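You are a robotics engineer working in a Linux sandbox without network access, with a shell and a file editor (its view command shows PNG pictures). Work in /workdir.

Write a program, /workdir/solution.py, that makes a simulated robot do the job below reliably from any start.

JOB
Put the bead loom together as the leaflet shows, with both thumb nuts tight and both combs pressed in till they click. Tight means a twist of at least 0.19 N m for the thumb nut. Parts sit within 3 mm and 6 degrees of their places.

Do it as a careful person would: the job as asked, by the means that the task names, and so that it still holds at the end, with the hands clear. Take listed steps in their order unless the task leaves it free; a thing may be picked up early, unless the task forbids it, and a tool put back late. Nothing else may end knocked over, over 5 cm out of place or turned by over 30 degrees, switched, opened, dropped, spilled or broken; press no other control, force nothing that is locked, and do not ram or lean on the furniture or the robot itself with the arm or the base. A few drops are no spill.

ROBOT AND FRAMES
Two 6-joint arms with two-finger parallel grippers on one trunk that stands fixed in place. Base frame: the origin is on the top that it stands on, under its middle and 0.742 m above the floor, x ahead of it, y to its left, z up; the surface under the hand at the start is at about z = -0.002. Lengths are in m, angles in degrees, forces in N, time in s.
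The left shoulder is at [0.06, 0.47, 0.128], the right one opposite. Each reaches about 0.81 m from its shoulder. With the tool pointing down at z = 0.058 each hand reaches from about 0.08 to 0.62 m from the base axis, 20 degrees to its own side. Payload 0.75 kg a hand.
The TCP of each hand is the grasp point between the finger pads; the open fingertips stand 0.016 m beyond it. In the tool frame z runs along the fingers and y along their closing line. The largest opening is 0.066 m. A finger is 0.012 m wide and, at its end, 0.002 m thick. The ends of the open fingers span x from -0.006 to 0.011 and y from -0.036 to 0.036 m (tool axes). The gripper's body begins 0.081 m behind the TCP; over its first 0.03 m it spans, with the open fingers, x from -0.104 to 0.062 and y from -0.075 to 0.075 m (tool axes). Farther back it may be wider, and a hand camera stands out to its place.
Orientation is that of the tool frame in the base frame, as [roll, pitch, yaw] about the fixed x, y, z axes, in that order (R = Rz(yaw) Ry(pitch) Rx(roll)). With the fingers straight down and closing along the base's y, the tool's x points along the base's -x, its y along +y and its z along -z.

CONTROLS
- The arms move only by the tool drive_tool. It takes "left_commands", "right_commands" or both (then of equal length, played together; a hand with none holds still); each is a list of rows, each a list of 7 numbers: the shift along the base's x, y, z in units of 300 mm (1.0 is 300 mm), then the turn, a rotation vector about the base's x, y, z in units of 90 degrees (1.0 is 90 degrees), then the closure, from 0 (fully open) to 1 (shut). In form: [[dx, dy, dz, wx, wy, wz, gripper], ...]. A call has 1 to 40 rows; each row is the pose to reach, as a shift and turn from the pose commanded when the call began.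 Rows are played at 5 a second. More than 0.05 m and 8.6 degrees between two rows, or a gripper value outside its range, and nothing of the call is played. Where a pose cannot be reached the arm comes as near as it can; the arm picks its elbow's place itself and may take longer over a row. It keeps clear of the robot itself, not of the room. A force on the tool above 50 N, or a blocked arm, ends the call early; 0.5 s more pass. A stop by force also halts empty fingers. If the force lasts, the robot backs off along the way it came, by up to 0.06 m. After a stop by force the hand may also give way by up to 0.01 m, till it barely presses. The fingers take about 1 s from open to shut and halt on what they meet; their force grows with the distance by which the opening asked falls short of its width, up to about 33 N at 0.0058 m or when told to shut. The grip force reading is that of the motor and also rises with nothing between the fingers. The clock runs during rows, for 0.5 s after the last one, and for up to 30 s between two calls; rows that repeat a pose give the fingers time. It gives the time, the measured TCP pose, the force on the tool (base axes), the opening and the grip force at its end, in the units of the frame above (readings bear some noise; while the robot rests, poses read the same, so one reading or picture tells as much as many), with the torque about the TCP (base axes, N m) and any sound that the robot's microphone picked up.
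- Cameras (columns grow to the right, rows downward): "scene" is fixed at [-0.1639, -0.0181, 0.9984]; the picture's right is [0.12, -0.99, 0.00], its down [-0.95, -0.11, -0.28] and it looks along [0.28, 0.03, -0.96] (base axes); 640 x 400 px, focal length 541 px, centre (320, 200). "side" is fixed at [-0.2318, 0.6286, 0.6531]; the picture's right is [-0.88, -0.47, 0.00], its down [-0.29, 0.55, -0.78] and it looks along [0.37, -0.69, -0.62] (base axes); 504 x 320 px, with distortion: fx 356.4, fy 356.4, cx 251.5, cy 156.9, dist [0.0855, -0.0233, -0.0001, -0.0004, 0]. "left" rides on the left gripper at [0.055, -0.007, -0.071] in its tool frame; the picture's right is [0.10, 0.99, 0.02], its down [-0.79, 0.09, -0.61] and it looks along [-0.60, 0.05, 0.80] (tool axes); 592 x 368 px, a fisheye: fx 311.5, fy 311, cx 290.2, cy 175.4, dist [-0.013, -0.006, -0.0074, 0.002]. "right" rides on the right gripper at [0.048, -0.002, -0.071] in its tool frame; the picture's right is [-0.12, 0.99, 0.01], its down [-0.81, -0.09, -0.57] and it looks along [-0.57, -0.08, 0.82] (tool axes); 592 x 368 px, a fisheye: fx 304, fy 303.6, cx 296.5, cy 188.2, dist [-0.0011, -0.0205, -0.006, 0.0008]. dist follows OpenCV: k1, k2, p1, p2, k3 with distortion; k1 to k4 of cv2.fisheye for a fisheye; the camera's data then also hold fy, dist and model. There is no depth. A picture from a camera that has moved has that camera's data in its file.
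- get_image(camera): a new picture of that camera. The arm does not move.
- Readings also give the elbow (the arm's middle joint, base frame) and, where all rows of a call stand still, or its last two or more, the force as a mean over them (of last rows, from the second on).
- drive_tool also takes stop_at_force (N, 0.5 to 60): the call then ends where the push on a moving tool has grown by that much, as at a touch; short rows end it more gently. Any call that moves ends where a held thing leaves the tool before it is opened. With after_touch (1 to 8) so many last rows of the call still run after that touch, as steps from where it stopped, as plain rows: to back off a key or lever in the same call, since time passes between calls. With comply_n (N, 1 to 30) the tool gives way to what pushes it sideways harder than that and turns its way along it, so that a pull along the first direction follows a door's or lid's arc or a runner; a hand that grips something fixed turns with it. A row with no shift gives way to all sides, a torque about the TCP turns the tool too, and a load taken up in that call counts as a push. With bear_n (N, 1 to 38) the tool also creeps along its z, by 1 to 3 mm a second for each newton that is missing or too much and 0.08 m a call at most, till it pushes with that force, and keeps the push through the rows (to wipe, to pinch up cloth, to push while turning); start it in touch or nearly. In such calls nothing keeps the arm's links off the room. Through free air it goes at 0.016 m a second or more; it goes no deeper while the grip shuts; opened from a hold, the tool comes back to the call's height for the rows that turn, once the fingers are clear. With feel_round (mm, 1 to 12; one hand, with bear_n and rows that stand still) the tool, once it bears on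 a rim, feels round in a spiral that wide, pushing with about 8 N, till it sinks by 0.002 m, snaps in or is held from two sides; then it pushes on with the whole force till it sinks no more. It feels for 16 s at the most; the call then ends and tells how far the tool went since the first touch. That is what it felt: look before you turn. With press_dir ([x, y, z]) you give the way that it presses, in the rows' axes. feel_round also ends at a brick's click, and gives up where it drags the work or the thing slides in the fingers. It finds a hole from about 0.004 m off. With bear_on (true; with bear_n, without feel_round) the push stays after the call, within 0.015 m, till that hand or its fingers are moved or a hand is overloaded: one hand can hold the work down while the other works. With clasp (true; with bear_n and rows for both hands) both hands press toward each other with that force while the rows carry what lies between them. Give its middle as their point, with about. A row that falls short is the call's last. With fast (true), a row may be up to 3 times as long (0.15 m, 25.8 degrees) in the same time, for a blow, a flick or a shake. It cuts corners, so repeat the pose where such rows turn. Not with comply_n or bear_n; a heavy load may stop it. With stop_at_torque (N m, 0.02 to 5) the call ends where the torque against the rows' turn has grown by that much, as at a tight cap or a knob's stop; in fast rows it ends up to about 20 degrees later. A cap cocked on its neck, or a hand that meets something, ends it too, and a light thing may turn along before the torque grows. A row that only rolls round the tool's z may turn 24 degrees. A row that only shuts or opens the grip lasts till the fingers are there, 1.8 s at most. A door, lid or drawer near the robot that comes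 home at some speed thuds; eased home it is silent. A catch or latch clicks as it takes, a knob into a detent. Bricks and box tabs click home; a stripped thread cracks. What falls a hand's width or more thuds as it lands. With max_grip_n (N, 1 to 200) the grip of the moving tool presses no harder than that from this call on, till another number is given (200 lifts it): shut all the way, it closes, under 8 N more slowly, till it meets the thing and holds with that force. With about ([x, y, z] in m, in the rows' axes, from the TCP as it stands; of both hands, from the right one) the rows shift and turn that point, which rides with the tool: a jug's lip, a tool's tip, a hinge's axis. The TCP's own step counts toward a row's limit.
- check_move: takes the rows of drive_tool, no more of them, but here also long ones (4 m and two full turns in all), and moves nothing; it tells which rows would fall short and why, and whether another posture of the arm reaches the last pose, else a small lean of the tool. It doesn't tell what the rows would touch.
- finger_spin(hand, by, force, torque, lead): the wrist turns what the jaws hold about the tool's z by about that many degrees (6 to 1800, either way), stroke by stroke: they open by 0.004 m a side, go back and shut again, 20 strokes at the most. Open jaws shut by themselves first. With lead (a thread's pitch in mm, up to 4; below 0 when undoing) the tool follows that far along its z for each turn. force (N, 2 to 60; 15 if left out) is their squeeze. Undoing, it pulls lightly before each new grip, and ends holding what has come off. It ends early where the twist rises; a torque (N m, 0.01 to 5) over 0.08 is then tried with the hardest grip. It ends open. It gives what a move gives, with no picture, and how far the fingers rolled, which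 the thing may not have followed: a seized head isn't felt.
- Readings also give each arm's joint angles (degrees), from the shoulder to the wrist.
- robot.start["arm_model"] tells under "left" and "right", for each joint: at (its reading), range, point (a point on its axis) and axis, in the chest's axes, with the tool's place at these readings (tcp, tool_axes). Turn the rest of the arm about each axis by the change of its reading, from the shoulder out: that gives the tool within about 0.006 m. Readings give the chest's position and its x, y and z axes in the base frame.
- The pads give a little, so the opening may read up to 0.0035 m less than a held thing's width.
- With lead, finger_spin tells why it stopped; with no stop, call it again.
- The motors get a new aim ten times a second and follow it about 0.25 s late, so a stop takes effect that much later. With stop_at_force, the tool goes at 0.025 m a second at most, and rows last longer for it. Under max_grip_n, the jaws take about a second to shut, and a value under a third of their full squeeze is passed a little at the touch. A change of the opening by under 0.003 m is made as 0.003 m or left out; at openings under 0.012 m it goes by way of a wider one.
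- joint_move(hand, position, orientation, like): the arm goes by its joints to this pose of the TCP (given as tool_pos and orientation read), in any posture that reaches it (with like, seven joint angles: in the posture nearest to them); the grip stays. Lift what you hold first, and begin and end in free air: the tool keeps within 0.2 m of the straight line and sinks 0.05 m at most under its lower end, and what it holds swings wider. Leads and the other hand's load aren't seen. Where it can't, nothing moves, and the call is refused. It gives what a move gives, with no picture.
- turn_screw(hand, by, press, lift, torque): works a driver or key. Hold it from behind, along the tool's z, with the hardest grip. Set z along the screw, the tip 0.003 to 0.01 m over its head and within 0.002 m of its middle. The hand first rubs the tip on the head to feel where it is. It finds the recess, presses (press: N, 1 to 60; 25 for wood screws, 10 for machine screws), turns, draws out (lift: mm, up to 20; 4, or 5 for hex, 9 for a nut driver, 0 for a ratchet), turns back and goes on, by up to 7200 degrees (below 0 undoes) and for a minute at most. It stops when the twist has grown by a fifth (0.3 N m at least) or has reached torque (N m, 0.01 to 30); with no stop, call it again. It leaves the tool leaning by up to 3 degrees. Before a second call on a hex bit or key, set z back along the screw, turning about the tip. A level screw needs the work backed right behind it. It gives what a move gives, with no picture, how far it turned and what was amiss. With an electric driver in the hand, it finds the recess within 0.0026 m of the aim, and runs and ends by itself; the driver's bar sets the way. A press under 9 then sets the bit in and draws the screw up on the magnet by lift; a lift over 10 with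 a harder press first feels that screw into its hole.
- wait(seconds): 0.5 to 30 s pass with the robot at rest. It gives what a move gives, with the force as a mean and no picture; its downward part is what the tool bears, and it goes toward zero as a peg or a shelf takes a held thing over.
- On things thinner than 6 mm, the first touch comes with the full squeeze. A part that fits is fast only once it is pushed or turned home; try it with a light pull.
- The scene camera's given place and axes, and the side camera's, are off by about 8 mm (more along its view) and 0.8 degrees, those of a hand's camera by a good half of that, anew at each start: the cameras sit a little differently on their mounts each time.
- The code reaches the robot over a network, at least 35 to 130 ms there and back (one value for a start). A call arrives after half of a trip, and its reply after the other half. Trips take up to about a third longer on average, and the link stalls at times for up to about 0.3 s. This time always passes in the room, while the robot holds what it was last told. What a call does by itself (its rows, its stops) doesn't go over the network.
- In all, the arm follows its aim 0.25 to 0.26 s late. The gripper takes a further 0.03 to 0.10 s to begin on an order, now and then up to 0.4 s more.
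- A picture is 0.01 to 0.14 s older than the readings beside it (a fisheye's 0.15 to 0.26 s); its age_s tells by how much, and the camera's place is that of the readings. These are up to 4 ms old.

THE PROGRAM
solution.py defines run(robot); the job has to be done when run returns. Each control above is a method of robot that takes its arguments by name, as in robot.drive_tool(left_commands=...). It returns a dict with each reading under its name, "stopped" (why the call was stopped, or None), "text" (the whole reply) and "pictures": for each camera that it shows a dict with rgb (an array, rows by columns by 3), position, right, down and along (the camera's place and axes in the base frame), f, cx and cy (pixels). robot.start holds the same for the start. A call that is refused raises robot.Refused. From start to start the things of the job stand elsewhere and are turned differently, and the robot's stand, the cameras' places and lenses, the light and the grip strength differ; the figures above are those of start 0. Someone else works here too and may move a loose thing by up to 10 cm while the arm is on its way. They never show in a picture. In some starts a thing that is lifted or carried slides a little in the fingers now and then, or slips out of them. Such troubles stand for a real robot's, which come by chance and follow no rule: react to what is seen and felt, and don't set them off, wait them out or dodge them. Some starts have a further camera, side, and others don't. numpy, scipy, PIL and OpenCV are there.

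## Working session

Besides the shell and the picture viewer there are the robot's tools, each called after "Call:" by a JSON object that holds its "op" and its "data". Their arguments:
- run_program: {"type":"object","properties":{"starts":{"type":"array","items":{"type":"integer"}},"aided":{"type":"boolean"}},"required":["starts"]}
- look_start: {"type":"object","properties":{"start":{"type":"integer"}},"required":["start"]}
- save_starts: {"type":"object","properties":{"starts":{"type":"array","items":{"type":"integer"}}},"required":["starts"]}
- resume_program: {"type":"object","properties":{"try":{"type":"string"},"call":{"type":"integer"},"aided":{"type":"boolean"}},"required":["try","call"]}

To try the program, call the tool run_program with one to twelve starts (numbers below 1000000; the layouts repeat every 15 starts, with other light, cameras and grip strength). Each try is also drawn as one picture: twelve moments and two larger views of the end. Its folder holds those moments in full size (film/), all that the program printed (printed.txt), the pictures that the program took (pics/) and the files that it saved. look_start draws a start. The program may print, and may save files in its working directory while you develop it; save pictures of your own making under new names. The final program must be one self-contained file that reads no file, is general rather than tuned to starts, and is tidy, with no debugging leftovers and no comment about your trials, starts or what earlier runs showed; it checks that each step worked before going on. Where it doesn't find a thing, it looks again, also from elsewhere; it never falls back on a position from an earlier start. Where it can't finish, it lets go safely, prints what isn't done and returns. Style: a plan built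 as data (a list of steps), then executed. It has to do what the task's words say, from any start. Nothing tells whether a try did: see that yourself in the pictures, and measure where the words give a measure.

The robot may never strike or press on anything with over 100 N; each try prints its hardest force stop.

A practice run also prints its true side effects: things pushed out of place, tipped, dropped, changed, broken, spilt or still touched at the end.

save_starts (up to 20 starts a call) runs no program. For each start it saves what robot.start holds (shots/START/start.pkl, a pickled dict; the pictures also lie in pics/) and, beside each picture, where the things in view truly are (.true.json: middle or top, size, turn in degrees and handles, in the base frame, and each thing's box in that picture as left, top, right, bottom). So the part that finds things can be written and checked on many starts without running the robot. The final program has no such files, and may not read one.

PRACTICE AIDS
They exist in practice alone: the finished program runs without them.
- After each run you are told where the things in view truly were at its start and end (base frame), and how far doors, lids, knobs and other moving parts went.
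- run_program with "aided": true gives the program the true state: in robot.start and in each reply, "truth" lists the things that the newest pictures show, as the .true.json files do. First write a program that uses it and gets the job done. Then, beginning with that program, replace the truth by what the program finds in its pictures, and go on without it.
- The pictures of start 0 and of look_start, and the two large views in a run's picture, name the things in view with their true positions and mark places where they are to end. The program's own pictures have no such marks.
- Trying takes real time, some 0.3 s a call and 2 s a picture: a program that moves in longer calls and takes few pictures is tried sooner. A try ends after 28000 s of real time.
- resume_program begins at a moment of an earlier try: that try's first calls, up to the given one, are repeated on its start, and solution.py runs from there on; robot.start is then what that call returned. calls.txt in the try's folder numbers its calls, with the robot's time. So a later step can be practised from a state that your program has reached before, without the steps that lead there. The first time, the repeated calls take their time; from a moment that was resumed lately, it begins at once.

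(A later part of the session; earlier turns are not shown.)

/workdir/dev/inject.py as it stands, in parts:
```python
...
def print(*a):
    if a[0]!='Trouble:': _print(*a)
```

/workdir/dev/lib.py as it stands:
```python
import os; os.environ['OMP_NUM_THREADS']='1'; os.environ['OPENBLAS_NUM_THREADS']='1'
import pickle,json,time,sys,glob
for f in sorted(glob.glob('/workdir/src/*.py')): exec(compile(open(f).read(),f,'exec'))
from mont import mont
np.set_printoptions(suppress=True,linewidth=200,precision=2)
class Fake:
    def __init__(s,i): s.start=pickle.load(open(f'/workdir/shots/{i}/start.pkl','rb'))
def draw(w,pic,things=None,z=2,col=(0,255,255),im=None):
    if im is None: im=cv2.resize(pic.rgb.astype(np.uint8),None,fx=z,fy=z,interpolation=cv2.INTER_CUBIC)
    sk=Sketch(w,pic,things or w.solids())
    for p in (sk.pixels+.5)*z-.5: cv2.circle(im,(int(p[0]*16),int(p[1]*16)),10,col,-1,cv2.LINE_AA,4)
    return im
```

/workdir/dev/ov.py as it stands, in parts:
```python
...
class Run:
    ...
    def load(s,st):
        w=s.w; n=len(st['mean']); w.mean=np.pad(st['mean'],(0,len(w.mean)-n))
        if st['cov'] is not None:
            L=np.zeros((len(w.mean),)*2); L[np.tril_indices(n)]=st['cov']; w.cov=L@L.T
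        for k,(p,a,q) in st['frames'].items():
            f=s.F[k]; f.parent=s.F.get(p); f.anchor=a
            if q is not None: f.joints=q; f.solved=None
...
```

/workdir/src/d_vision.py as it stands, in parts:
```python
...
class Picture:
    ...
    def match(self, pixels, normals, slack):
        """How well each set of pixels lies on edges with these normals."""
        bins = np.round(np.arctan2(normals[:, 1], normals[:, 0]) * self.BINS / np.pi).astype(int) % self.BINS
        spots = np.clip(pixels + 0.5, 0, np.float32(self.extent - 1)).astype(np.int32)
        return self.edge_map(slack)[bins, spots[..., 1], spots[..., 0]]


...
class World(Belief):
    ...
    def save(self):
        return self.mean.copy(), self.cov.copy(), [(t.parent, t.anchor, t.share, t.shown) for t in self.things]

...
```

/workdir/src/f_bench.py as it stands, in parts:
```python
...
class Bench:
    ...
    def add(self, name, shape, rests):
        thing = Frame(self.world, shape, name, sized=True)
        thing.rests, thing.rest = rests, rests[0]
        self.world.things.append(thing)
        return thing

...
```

```bash
cd /workdir && python3 dev/br.py 017_start43 "STEP fit left roller" "GAVE UP" Tf | sed 's/ ([0-9.]*s)//g' | cut -c1-3000 | head -3; echo;  python3 dev/br.py 017_start48 "STEP fit left nut" "INJECT" Tf | sed 's/ ([0-9.]*s)//g' | cut -c1-1200 | head -1
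```

```text
STEP fit left roller | c | chose 18.8 3.8 0.0 0.0 | P66 | fit 0.69 chi 32 s=1.068 Lboard:0.90/115 Lroller:0.74/114 | look left roller 0.7 1 | P67 | fit 0.71 chi 4 s=1.069 Lboard:0.93/83 Lroller:0.66/140 | look left roller 0.7 1 | <roller 193,329,39 -86 1> | <roller 194,328,53 -86 1> | P68 | fit 0.82 chi 0 s=1.069 Lboard:0.96/64 | look 0.9 1 | fit 0.74 chi 0 s=1.069 Lroller:0.79/159 | look left roller 0.8 1 | in hand [-0.6 0.1 -0.4 -0.0 0.0 -0.0] | c | chose 15.2 -7.2 15.2 0.0 | <roller 156,153,91 -97 15> | P69 | fit 0.50 chi 62 s=1.068 base:0.79/95 Rend:0.71/20 Lend:0.57/154 Lnut:0.61/54 Lcomb:0.68/201 Rboard:0.90/22 Lboard:0.29/64 | look base 0.7 1 | fit 0.66 chi 0 s=1.068 Lroller:0.70/156 | fit 0.66 chi 0 s=1.068 Lroller:0.70/156 | fit 0.66 chi 0 s=1.068 Lroller:0.70/156 | look left roller 0.7 3 | <roller 147,152,91 -97 15> | <roller 147,152,82 -97 15> | P70 | fit 0.57 chi 13 s=1.068 base:0.81/93 Rend:0.75/26 Lend:0.53/283 Lnut:0.66/48 Lcomb:0.69/151 Rboard:0.91/16 Lboard:0.47/80 | look base 0.6 1 | fit 0.62 chi 1 s=1.068 Lroller:0.66/157 | fit 0.62 chi 0 s=1.068 Lroller:0.66/159 | fit 0.62 chi 0 s=1.068 Lroller:0.66/158 | look left roller 0.7 3 | hover [-0.0 -0.1 23.7 -0.1 0.4 -0.0] | trimmed [-0.0 -0.1 23.7 -0.1 0.4 -0.0] | <roller 147,152,79 -97 15> | sink 3.9 [-0.2 -0.3] | <roller 147,152,77 -97 15> | <roller 111,-134,59 -97 18> | <comb 142,113,89 83 0> | sink 5.2 [0.2 -0.5] | <roller 147,151,76 -97 15> | sink 6.2 [0.6 -1.5] | <end 141,107,53 83 0> | <roller 147,150,73 -98 15> | <comb 142,114,89 83 0> | sink 9.3 [-0.1 -2.9] | sink 9.4 [-0.1 -3.0] | touch [-0.1 -3.0 14.3 -0.6 -0.2 -0.3] | 330:bear_n=4 feel_round=3 press_dir=[0, 0, -1] F 0.2 STOP5 it sank and bears again, or is held from two sides [sync] ['the left tool went since | <end 137,107,55 83 6>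 | <roller 141,153,66 -97 15> | <comb 134,114,92 83 6> | felt [-5.6 0.6 6.7 -0.2 -0.3 1.1] | <end 137,106,55 83 6> | <roller 142,153,66 -96 15> | sink 0.2 [0.3 -0.2] | down [-5.3 0.4 6.5 -0.3 -0.3 1.2] | P71 | fit 0.35 chi 11 s=1.068 base:0.75/74 Rend:0.61/12 Lend:0.30/370 Lnut:0.21/33 Lcomb:0.29/110 Rboard:0.98/6 Lboard:0.60/87 | fit 0.37 chi 12 s=1.068 base:0.76/73 Rend:0.58/12 Lend:0.32/377 Lnut:0.31/30 Lcomb:0.35/107 Rboard:0.73/6 Lboard:0.55/87 | fit 0.37 chi 7 s=1.068 base:0.75/74 Rend:0.59/12 Lend:0.30/370 Lnut:0.21/34 Lcomb:0.30/110 Rboard:0.99/6 Lboard:0.59/87 | look base 0.0 3 | fit 0.54 chi 1 s=1.068 Lroller:0.57/138 | fit 0.55 chi 0 s=1.068 Lroller:0.59/134 | fit 0.55 chi 0 s=1.068 Lroller:0.59/134 | look left roller 0.6 3 | 
TROUBLE the base is not where it was | 
```

```bash
cd /workdir && python3 dev/br.py 017_start43 "base is not where" "STEP fit right spool" T | cut -c1-700 | head -5;  python3 dev/br.py 017_start43 "STEP fit right spool" "chose" T | cut -c1-700; echo;  python3 dev/br.py 017_start48 "STEP fit left nut" "INJECT" Tf | sed 's/ ([0-9.]*s)//g' | cut -c1-1200 | head -2; echo; python3 dev/br.py 017_start49 "INJECT left nut" "GAVE" Tf | sed 's/ ([0-9.]*s)//g; s/| fit [^|]* s=[0-9.]* Lnut:[0-9./]* //g' | cut -c1-1800 | head -3; python3 dev/br.py 017_start40 "INJECT left nut" "GAVE" T | cut -c1-600 | head -3
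```

```text
TROUBLE the base is not where it was | 
STEP fit left roller | <end 140,107,53 83 0> | <roller 142,157,100 -96 15> | <comb 141,114,89 83 0> | <comb 116,-93,89 -97 0> | <roller 122,51,162 -157 2> | P72 | <roller 106,106,151 -167 2> | P73 | <roller 177,89,157 -145 1> | P74 | likely 0.5 [127.7 8.8 24.0] | <roller 122,38,171 -157 1> | P75 | close [(0.2, 0), (0.2, 0), (0.2, 0), (0.2, 0), (0.2, 0)] | <roller 123,-15,162 -159 1> | P76 | <roller 123,-16,162 -159 1> | <roller 110,224,153 -153 1> | P77 | <roller 126,-16,165 -161 1> | P78 | 
TROUBLE the base is nowhere to be seen | 
STEP fit left roller | <roller 126,-16,200 -160 1> | <roller 120,42,153 -157 2> | P79 | <roller 105,109,157 -167 1> | P80 | likely 0.4 [128.1 11.6 24.1] | <roller 120,39,167 -157 1> | P81 | close [(0.2, 0), (0.2, 0), (0.1, 0), (0.1, 0), (0.1, 0)] | <roller 203,106,151 -145 2> | P82 | <roller 125,-16,167 -159 1> | P83 | <roller 92,216,152 -152 2> | P84 | <roller 127,-13,171 -160 1> | P85 | 

STEP fit right spool | P110 | likely 0.6 [127.8 13.6 24.0] | P111 | close [(0.6, 0), (0.6, 0), (0.6, 0), (0.6, 0), (0.6, 0)] | P112 | close [(0.6, 0), (0.6, 0), (0.6, 0), (0.6, 0), (0.6, 0)] | FOUND [127.8 13.2 24.0] 83.2 0.0 | c


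STEP fit left nut | c | chose 16.1 -65.7 5.0 0.0 | P30 | fit 0.57 chi 31 s=0.977 base:0.49/38 Lboard:0.78/358 Lnut:0.46/121 Lcomb:0.56/132 Lroller:0.74/37 | fit 0.64 chi 6 s=0.977 base:0.52/42 Lboard:0.79/358 Lnut:0.46/121 Lcomb:0.56/132 Lroller:0.74/37 | fit 0.64 chi 6 s=0.977 base:0.52/42 Lboard:0.79/358 Lnut:0.46/121 Lcomb:0.56/132 Lroller:0.75/37 | look left nut 0.4 3 | 

INJECT left nut | <nut 135,248,14 -102 180> | 
TROUBLE the left nut slipped | 
STEP fit left nut | P26 | fit 0.60 chi 37 s=1.059 base:0.64/84 Lend:0.60/70 Lboard:0.76/221 Lcomb:0.66/97 Lroller:0.90/51 | likely 0.5 [131.0 251.5 6.8] | P27 | fit 0.65 chi 24 s=1.059 base:0.67/156 Rend:0.69/9 Lend:0.69/226 Lboard:0.76/240 Lcomb:0.75/159 Lroller:0.90/87 | close [(0.6, 180), (0.5, 0), (0.5, 49), (0.5, 49), (0.4, 49)] | P28 | fit 0.69 chi 12 s=1.059 base:0.61/145 Rend:0.69/8 Lend:0.70/200 Lboard:0.75/230 Lcomb:0.82/107 Lroller:0.85/100 | close [(0.2, 180), (0.2, 49), (0.2, 49), (0.2, 0), (0.2, 49)] | FOUND [130.9 250.1 6.1] 174.5 177.8 | c | chose 89.0 -85.5 41.2 7.5 | c | chose 89.0 -85.5 41.2 7.5 | P29 | fit 0.57 chi 17 s=1.059 base:0.45/108 Rend:0.60/21 Lend:0.70/186 Rboard:0.63/62 Rcomb:0.62/10 Lboard:0.72/176 Lcomb:0.61/149 Lroller:0.83/127 Lnut:0.30/88 | fit 0.59 chi 13 s=1.059 base:0.45/108 Rend:0.59/21 Lend:0.70/186 Rboard:0.62/62 Rcomb:0.62/9 Lboard:0.72/176 Lcomb:0.60/149 Lroller:0.83/127 Lnut:0.35/89 | fit 0.59 chi 12 s=1.059 base:0.45/108 Rend:0.60/21 Lend:0.70/186 Rboard:0.62/62 Rcomb:0.62/9 Lboard:0.72/176 Lcomb:0.60/149 Lroller:0.83/127 Lnut:0.33/90 | look left nut 0.3 3 | 
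INJECT left nut | <roller 190,333,15 -91 0> | <comb 90,265,16 -2 15> | <nut 148,331,17 131 90> | 
TROUBLE the left nut slipped | 
STEP fit left nut | P42 | likely 0.3 [90.0 338.6 8.3] | P43 | close [(0.2, 49), (0.2, 90), (0.2, 49), (0.1, 180), (0.1, 180)] | likely 0.2 [113.1 127.9 47.9] | P44 | close [(0.2, 90), (0.1, 90), (0.1, 49), (0.1, 180), (0.1, 90)] | likely 0.2 [138.4 357.6 12.3] | P45 | close [(0.1, 90), (0.1, 180), (0.1, 49), (0.1, 49), (0.1, 180)] | P46 | likely 0.3 [186.8 322.4 33.9] | P47 | close [(0.2, 180), (0.2, 49), (0.2, 180), (0.1, 49), (0.1, 49)] | likely 0.3 [191.6 357.6 29.6] | P48 | close [(0.2, 49), (0.2, 49), (0.2, 180), (0.2, 180), (0.1, 0)] | P49 | close [(0.2, 180), (0.2, 49), (0.2, 49), (0.2,
```

```bash
cd /workdir && cat > dev/sh.py <<'E'
import re,glob,sys,numpy as np
R={}
for d in sorted(glob.glob(f'/workdir/runs/{sys.argv[1]}_*')):
    st=None; k=0; first=set()
    for l in open(d+'/trace.txt'):
        m=re.match(r'\s*# STEP (\w+) (\w+ \w+)',l)
        if m: st=m.groups() if m.groups() not in first else None; first.add(m.groups()); k=0
        m=re.match(r'\s*# look (.*?) ?(-?[\d.]+) \d',l)
        if m and st:
            if m.group(1)==st[1] and st[0]=='fit' and k<2: R.setdefault((st[1].split()[1],k),[]).append((float(m.group(2)),d[-11:-8]+'/'+d[-2:]+st[1][0])); k+=1
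            if m.group(1)=='base': R.setdefault(('base',st[0]+st[1].split()[1]),[]).append((float(m.group(2)),d[-11:-8]+'/'+d[-2:]+st[1][0]))
for k,v in sorted(R.items(),key=str): v.sort(); print(k,len(v),np.median([x[0] for x in v]),*[f'{a}@{b}' for a,b in v[:6]])
E
python3 dev/sh.py "01[567]"; cd dev; python3 ov.py 017_start48 "[30]" zb; cp /tmp/m.jpg /tmp/m1.jpg;  python3 ov.py 017_start48 "[30]" zr; cp /tmp/m.jpg /tmp/m2.jpg; python3 ov.py 017_start49 "[27,29]" r; cp /tmp/m.jpg /tmp/m3.jpg; python3 ov.py 017_start40 "[42,45]" r; python3 -c "
from PIL import Image
a,b,c,d=[Image.open(f'/tmp/m{k}.jpg') for k in (1,2,3,'')]
o=Image.new('RGB',(1302,a.height+810)); o.paste(a,(0,0)); o.paste(b,(600,0)); o.paste(c,(0,a.height)); o.paste(d,(0,a.height+405)); o.save('/tmp/m.jpg')"
```

```text
('base', 'clickcomb') 34 0.71 0.0@017/47r 0.61@017/47r 0.64@015/29r 0.64@015/29r 0.64@017/48l 0.65@017/47r
('base', 'fitcomb') 180 0.705 0.58@017/48l 0.61@017/48l 0.61@017/48l 0.62@015/29r 0.62@016/46r 0.64@015/29l
('base', 'fitend') 210 0.74 0.56@015/29r 0.57@015/29r 0.6@015/30r 0.61@015/28l 0.62@015/33r 0.62@016/48l
('base', 'fitnut') 156 0.76 0.51@016/43l 0.52@016/43l 0.55@016/43l 0.58@016/43l 0.6@016/43l 0.61@016/43l
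('base', 'fitroller') 222 0.66 0.0@017/43l 0.0@017/47r 0.49@016/45l 0.51@015/37r 0.51@017/48l 0.51@017/50l
('base', 'fitspool') 111 0.72 0.0@017/47r 0.35@017/47r 0.51@017/47r 0.55@017/47r 0.59@015/29r 0.6@017/47r
('base', 'tightennut') 191 0.72 0.59@015/29r 0.61@015/29r 0.61@015/37l 0.62@015/28l 0.62@015/28l 0.62@015/29r
('comb', 0) 56 0.75 0.56@016/43l 0.57@016/48l 0.58@015/29l 0.6@017/40l 0.61@015/28l 0.62@016/44l
('comb', 1) 56 0.75 0.57@015/28l 0.59@016/48l 0.6@015/30r 0.61@017/40l 0.64@016/43l 0.64@017/43r
('end', 0) 60 0.69 0.19@016/42r 0.53@016/48l 0.6@017/50l 0.61@017/48l 0.62@015/33l 0.62@016/43l
('end', 1) 59 0.68 0.54@016/44r 0.54@016/48l 0.59@015/35r 0.59@017/48l 0.61@016/43r 0.61@017/43r
('nut', 0) 60 0.53 -0.05@015/36l 0.4@017/48l 0.44@015/33r 0.44@016/48l 0.44@017/43l 0.45@016/43l
('nut', 1) 58 0.61 0.47@016/40l 0.49@015/38l 0.5@017/40l 0.53@015/29l 0.54@016/43l 0.54@017/43l
('roller', 0) 56 0.73 0.49@017/40l 0.64@015/29r 0.64@016/45r 0.64@017/49r 0.65@015/27r 0.65@015/32r
('roller', 1) 56 0.69 0.6@015/30r 0.61@016/43r 0.62@015/34r 0.62@015/38r 0.63@015/29r 0.63@017/43r
('spool', 0) 29 0.67 0.55@015/29r 0.61@015/31r 0.62@015/27r 0.63@016/43r 0.64@015/35r 0.64@016/45r
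('spool', 1) 29 0.68 0.59@015/29r 0.61@016/40r 0.62@015/27r 0.64@015/36r 0.65@016/43r 0.65@017/40r
```

View /tmp/m.jpg

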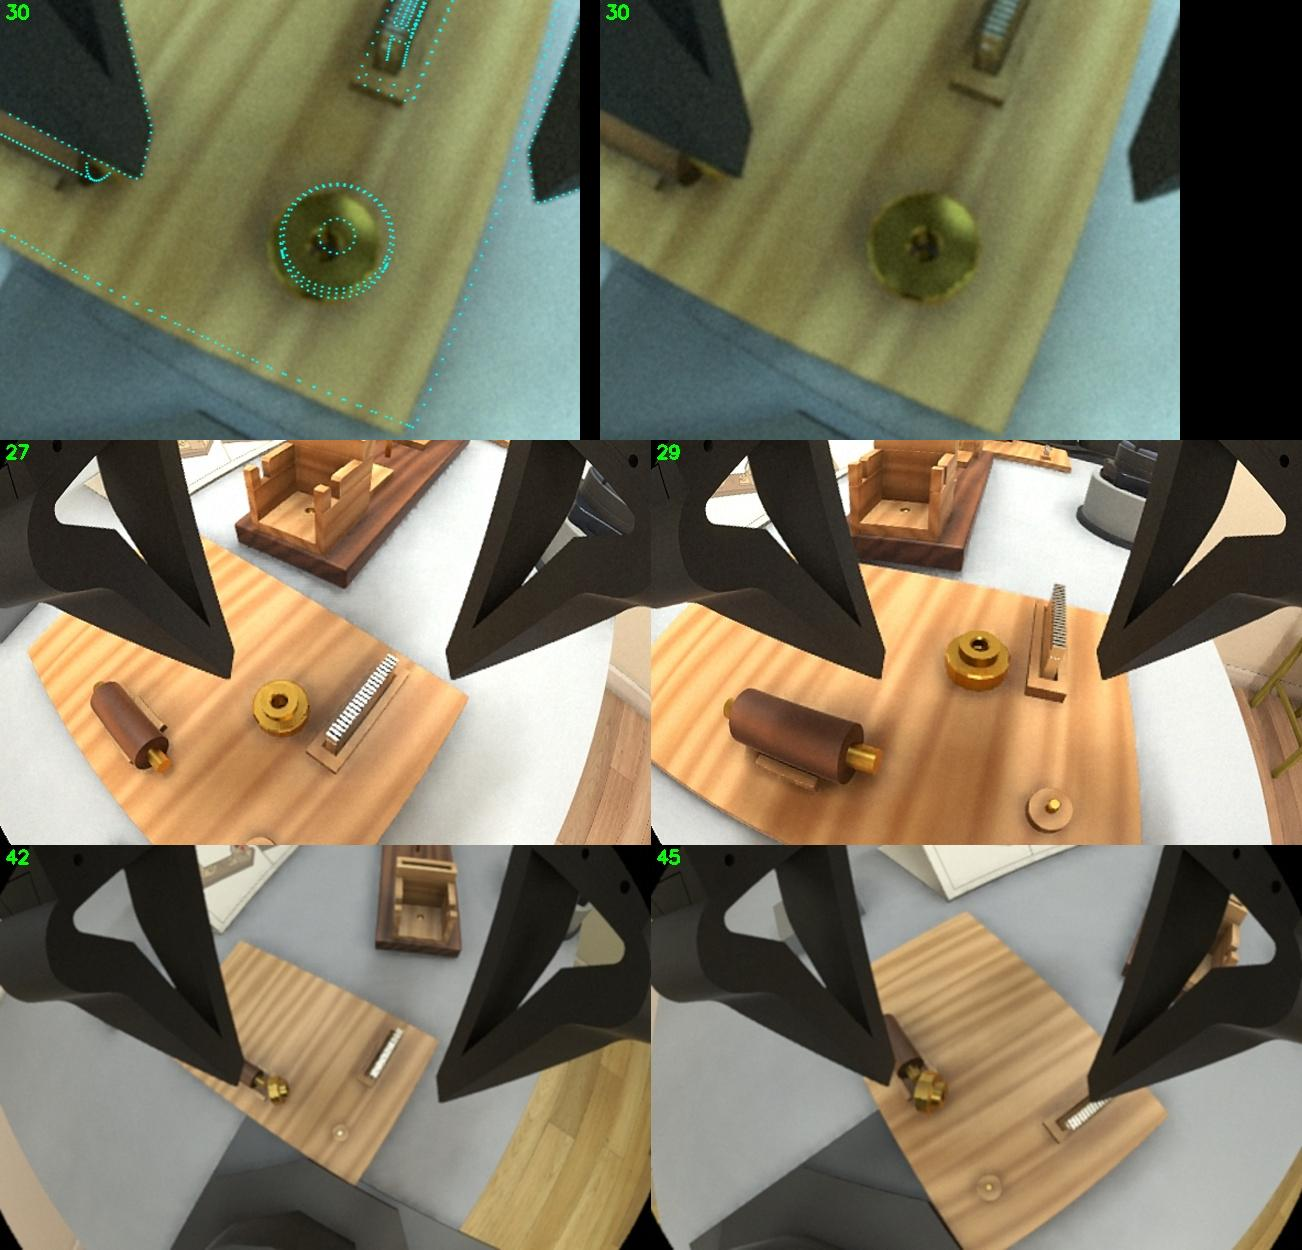

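```bash
cd /workdir && python3 dev/br.py 017_start49 "STEP" "XXXX" B | grep -o -e "STEP [a-z ]*" -e "<base[^>]*>" -e "felt" -e "touch [^|]*" | sed 's/STEP //' | tr '\n' ' ' | cut -c1-2000; echo; python3 dev/br.py 017_start47 "INJECT right comb" "base is not where" T | sed 's/\( | c\)\{4,\}/ c.../g' | cut -c1-1100 | grep -v "^TROUBLE" | sed -n '1,4p;7,8p'; python3 - <<'E'
import pickle,glob,numpy as np
s=pickle.load(open('/workdir/shots/0/start.pkl','rb')); print(s['arm_model']['left']['range'], s['arm_model']['right']['range'])
for d in sorted(glob.glob('/workdir/runs/015*'))+['/workdir/runs/017_start39']:
    J=pickle.load(open(d+'/joints.pkl','rb')); q=np.array([j[4] for j in J]); print(d[-2:],q[:,4].max().round(),end='; ')
E
grep -c "out of reach" runs/015*/trace.txt | cut -d: -f2 | tr '\n' ' '
```

```text
fit right end  touch [-0.1 0.8 -0.1 0.4 -0.0 0.1]  fit left end  touch [1.4 -3.0 12.7 -1.0 -0.4 -0.1]  <base 203,-4,20 -90 0> felt fit right nut  <base 204,-4,20 -89 0> <base 204,-3,20 -89 0> touch [0.4 1.3 7.2 0.6 -0.3 -0.1]  fit left nut  fit left nut  fit left nut  fit left nut  fit left nut  fit left nut  fit right comb  touch [0.5 0.8 -1.3 0.6 -0.2 0.2]  fit left comb  touch [0.3 -0.6 5.2 -0.6 -0.3 0.2]  felt fit right roller  <base 205,-2,20 -89 0> touch [0.6 2.6 15.8 0.5 -0.2 0.1]  <base 206,-2,20 -89 0> felt <base 206,-1,20 -89 0> <base 204,2,20 -92 0> felt <base 205,5,20 -92 0> touch [-0.7 -0.5 0.5 0.1 0.1 0.0]  fit left roller  <base 205,4,20 -92 0> touch [0.3 -2.8 16.9 -0.8 -0.2 0.3]  <base 206,2,20 -92 0> felt <base 209,5,20 -92 0> felt <base 209,4,20 -92 0> touch [0.5 -2.7 16.5 -0.5 0.0 0.1]  <base 214,5,20 -93 0> felt <base 214,4,20 -93 0> touch [0.1 0.2 1.2 -0.4 0.2 0.1]  fit right spool  <base 215,5,20 -93 0> <base 215,6,20 -93 0> touch [0.6 2.5 -0.1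 0.7 -0.2 -0.0]  

INJECT right comb | <comb 130,-220,14 109 90> | 
STEP fit right comb | P48 | look right comb -0.1 3 | P49 | look right comb -0.1 3 | P50 | likely 0.7 [131.7 -216.5 11.2] | P51 | close [(0.6, 90), (0.6, 90), (0.6, 112), (0.6, 112), (0.5, 68)] | P52 | close [(0.7, 90), (0.6, 90), (0.6, 112), (0.6, 112), (0.6, 112)] | FOUND [131.9 -216.6 10.9] 131.0 96.8 | 
STEP fit right comb | P57 | likely 0.5 [215.6 -259.9 15.8] | P58 | close [(0.8, 90), (0.8, 90), (0.7, 68), (0.7, 112), (0.7, 68)] | P59 | close [(0.6, 90), (0.6, 90), (0.6, 68), (0.6, 112), (0.5, 68)] | FOUND [216.8 -259.2 13.0] -18.7 92.5 | c | chose 146.0 161.3 17.5 4.0 | c | chose 146.0 161.3 17.5 4.0 | P60 | look right comb 0.7 1 | P61 | look right comb 0.7 1 | <comb 215,-262,14 171 90> | <comb 214,-263,28 98 90> | <comb 214,-263,40 94 90> | P62 | <comb 214,-263,40 95 90> | look 0.7 1 | look right comb 0.8 1 | in hand [0.3 0.0 -0.4 -0.3 -0.4 -0.0] | 
STEP fit right comb | <comb 217,-265,75 75 90> | 
STEP click right comb | P64 | likely 0.7 [211.6 -231.1 12.1] | P65 | close [(0.8, 90), (0.8, 90), (0.7, 68), (0.7, 68), (0.7, 112)] | P66 | close [(0.7, 90), (0.6, 90), (0.6, 90), (0.5, 112), (0.5, 68)] | FOUND [211.2 -231.2 12.9] -20.7 92.5 | c | chose 90.5 -20.7 22.5 2.1 | c | chose 90.5 -20.7 22.5 2.1 | P67 | look right comb 0.7 1 | P68 | look right comb 0.7 1 | <comb 209,-235,14 -156 90> | <comb 209,-235,28 141 90> | <comb 208,-234,39 134 90> | P69 | look 0.8 1 | look right comb 0.7 1 | in hand [-0.2 -0.1 0.5 -0.1 -2.6 0.1] | c | chose 107.5 92.2 66.9 0.0 | <comb 151,-124,116 92 1> | P70 | look base 0.7 1 | look right comb 0.7 3 | <comb 154,-125,101 92 0> | <comb 153,-125,94 92 0> | P71 | <comb 153,-125,94 92 1> | look base 0.6 1 | look right comb 0.7 3 | hover [-0.8 -0.1 9.6 -0.5 -0.2 -0.3] | <comb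 154,-125,95 92 1> | <comb 153,-125,94 93 1> | <comb 154,-126,93 92 1> | <comb 152,-125,94 93 1> | trimmed [-0.9 -0.0 9.5 -0.2 -0.8 0.4] | <comb 154,-125,90 92 0> | sink 2.9 [0.0 0.2] | <comb 154,-125,89 92 0> | sink 4.2 [0.4 0.3] | <comb 154,-125,89 92 1> | sink 4.2 [0.4 0.9] | touch 
[[-175.0, 175.0], [-104.0, 70.0], [0.0, 0.0], [2.0, 178.0], [-175.0, 175.0], [-105.0, 126.0], [-175.0, 175.0]] [[-175.0, 175.0], [-104.0, 70.0], [0.0, 0.0], [2.0, 178.0], [-175.0, 175.0], [-105.0, 126.0], [-175.0, 175.0]]
27 90.0; 28 80.0; 29 82.0; 30 83.0; 31 85.0; 32 86.0; 33 85.0; 34 84.0; 35 83.0; 36 81.0; 37 91.0; 38 87.0; 39 126.0; 0 0 0 0 0 0 0 0 0 0 0 0 
```

```bash
cd /workdir/dev && cat t6.py cases.py t9.py | head -70
```

```text
from ov import *
C={(c[0][-2:],c[1]):c for f in sorted(glob.glob('cases0*.pkl')) for c in pickle.load(open(f,'rb'))}; R={}
def prep(key):
    run,i,name,(p,yaw,tilt),gone,z=C[key]
    if run not in R: R[run]=Run(run)
    r=R[run]; j,w=r.job,r.w; pic=r.pic(i); r.load(r.S[i]['fits'][0][1])
    for t in w.things: t.lost=t.name in gone+[name]
    if hasattr(r,'fix'): r.fix()
    w.fit(pic,j.family(j.table)[1:]); return r,j,w,pic,r.n[name],p,tilt,z
def test(key):
    r,j,w,pic,t,p,tilt,z=prep(key); t0=time.time(); radius=170 if z>150 else 25
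    px=pic.project(apply(inv(w.cameras[pic.camera].pose),p[None]))[0]
    res=j.search(pic,t,p+np.array([.2,.15,0])*radius,radius); out=[]; seen=[]; im=None
    for k,(m,_,rest,st) in enumerate(res):
        w.restore(st); d=length(t.middle-p)
        if k==0:
            t.lost=False; im=draw(w,pic,[t]); t.lost=True
            u,v=np.clip(2*pic.project(apply(inv(w.cameras[pic.camera].pose),t.middle[None]))[0].astype(int),110,2*pic.extent-110); im=im[v-110:v+110,u-110:u+110]
        if not any(length(t.middle-x)<8 and a==rest.angle for x,a in seen):
            out.append(f"{m:.2f} d{d:.0f} a{rest.angle}"+(' ('+' '.join(f'{x:.2f}' for x in j.parts_of[m])+')' if d<14 and not any('(' in o for o in out) else '')); seen.append((t.middle,rest.angle))
    return f"{key[0]}/{key[1]} {t.name[0]}{t.name.split()[1]} t{tilt:.0f} r{radius}{'' if pic.shows(px[None])[0] else ' OUT'}: "+' | '.join(out[:3])+f' {time.time()-t0:.0f}s',np.zeros((220,220,3),np.uint8) if im is None else im
if __name__=='__main__':
    import multiprocessing as mp
    keys=[(a.split('/')[0],int(b)) for a in sys.argv[1].split() for b in a.split('/')[1].split(',')]; ims=[]
    with mp.Pool(2) as P:
        for s,im in P.imap(test,keys): print(s,flush=True); ims.append(im)
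    mont(ims,min(8,len(ims)),'/tmp/m.jpg',.8,labels=[f'{a}/{b}' for a,b in keys])
# collects search pictures with truth -> cases.pkl
import sys,re,glob,pickle,numpy as np
nm={'nut':'thumb nut','comb':'warp comb','end':'loom end','roller':'roller','spool':'thread spool'}
C=[]
for d in sorted(glob.glob(f'/workdir/runs/{sys.argv[1]}*')):
    L=[l.strip() for l in open(d+'/trace.txt')]; cur=None; tool=None; lost=False; gone=[]
    for i,s in enumerate(L):
        m=re.match(r'\d+ +(left|right)=.* p=\[(.*?)\]',s)
        if m: tool=np.array(eval(m.group(2)))*1e3
        m=re.match(r'# STEP (\w+) (\w+) (\w+)',s)
        if m and cur and m.groups()[1:]!=cur: cur=None
        if m: n=n+1 if cur else 0
        if 'GAVE UP' in s and cur: gone.append(' '.join(cur))
        m=re.match(r'# INJECT (\w+) (\w+)',s)
        if m: cur=m.groups(); at=tool; true=None; lost=True; n=0; k=0
        if not cur: continue
        m=re.match(r"TRUE \('(.*?)', \((.*?)\), (.*?), (.*?)\)",s)
        if m and m.group(1)==nm[cur[1]]: true=(np.array(eval(m.group(2)))*1e3,float(m.group(3)),float(m.group(4)))
        if ' image ' in s and lost and n==1:
            t=true
            for x in L[i+1:i+6]:
                m=re.match(r"TRUE \('(.*?)', \((.*?)\), (.*?), (.*?)\)",x)
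                if m and m.group(1)==nm[cur[1]]: t=(np.array(eval(m.group(2)))*1e3,float(m.group(3)),float(m.group(4)))
            C.append((d.split('/')[-1],int(s.split()[-1]),' '.join(cur),t,list(gone),tool[2]))
        if s.startswith(('# FOUND','# BERTH')): lost=False
pickle.dump(C,open(f'cases{sys.argv[1]}.pkl','wb'))
last=None
for c in C:
    if (c[0],c[2])!=last: print('\n',c[0][-2:],c[2],c[3],end=' ')
    last=(c[0],c[2]); print(f'{c[1]}@{c[5]:.0f}',end=' ')
# false-positive check: near search at the picture's aim point when the part is not there
from t6 import *
import multiprocessing as mp
def f(a):
    key,spot=a
    r,j,w,pic,t,p,tilt,z=prep(key); res=j.search(pic,t,np.array(spot,float),25)
    return f"{key[0]}/{key[1]} {t.name} "+' '.join(f"{m:.2f}a{rest.angle}" for m,_,rest,_ in res[:2])
A=[(('20',28),(80,-348,20)),(('20',33),(143,183,21)),(('22',27),(186,-4,26)),(('22',72),(86,-82,25)),(('25',36),(178,89,23)),(('20',79),(-35,5,0)),(('20',82),(39,-365,9)),(('20',85),(-13,-375,0)),(('20',93),(-29,40,0)),(('22',110),(14,-46,0)),(('22',111),(32,-60,0)),(('20',89),(114,-390,0))]
print('\n'.join(mp.Pool(2).map(f,A)))
```

```bash
cd /workdir && python3 dev/br.py 017_start47 "pic 71$" "base is not where" T | sed 's/| sink [^|]*//g' | cut -c1-3000
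```

```text
P71 | <comb 153,-125,94 92 1> | look base 0.6 1 | look right comb 0.7 3 | hover [-0.8 -0.1 9.6 -0.5 -0.2 -0.3] | <comb 154,-125,95 92 1> | <comb 153,-125,94 93 1> | <comb 154,-126,93 92 1> | <comb 152,-125,94 93 1> | trimmed [-0.9 -0.0 9.5 -0.2 -0.8 0.4] | <comb 154,-125,90 92 0> | <comb 154,-125,89 92 0> | <comb 154,-125,89 92 1> | touch [0.4 0.9 5.3 -0.1 -0.3 -0.1] | 319:bear_n=4 feel_round=3 press_dir=[0, 0, -1] F -0.2 STOP5 it sank and bears again, or is held from two sides [sync] ['the right tool went sinc | <end 154,-120,50 -88 0> | <comb 154,-126,84 92 2> | felt [0.8 0.6 -0.5 1.3 -0.7 -0.6] | <comb 154,-126,84 92 1> | <comb 154,-125,84 92 0> | down [1.4 1.1 -0.4 2.5 -0.2 -0.7] | P72 | look base 0.7 1 | look right comb 0.7 3 | seen [0.1 -3.6 -1.1 -9.1 -0.4 -0.7] | <base 151,-32,25 -87 0> | <end 146,58,50 93 0> | <end 156,-121,68 -88 1> | <nut 149,18,40 73 0> | <comb 156,-128,102 92 1> | <nut 153,-80,53 129 1> | <end 147,58,50 93 0> | <end 155,-113,64 -87 9> | <comb 156,-124,97 93 9> | <nut 152,-70,56 130 9> | <end 152,-113,65 -88 9> | <comb 154,-125,97 92 9> | <nut 148,-70,56 130 9> | P73 | <end 151,-113,65 -87 9> | look base 0.0 3 | look right comb 0.6 3
```

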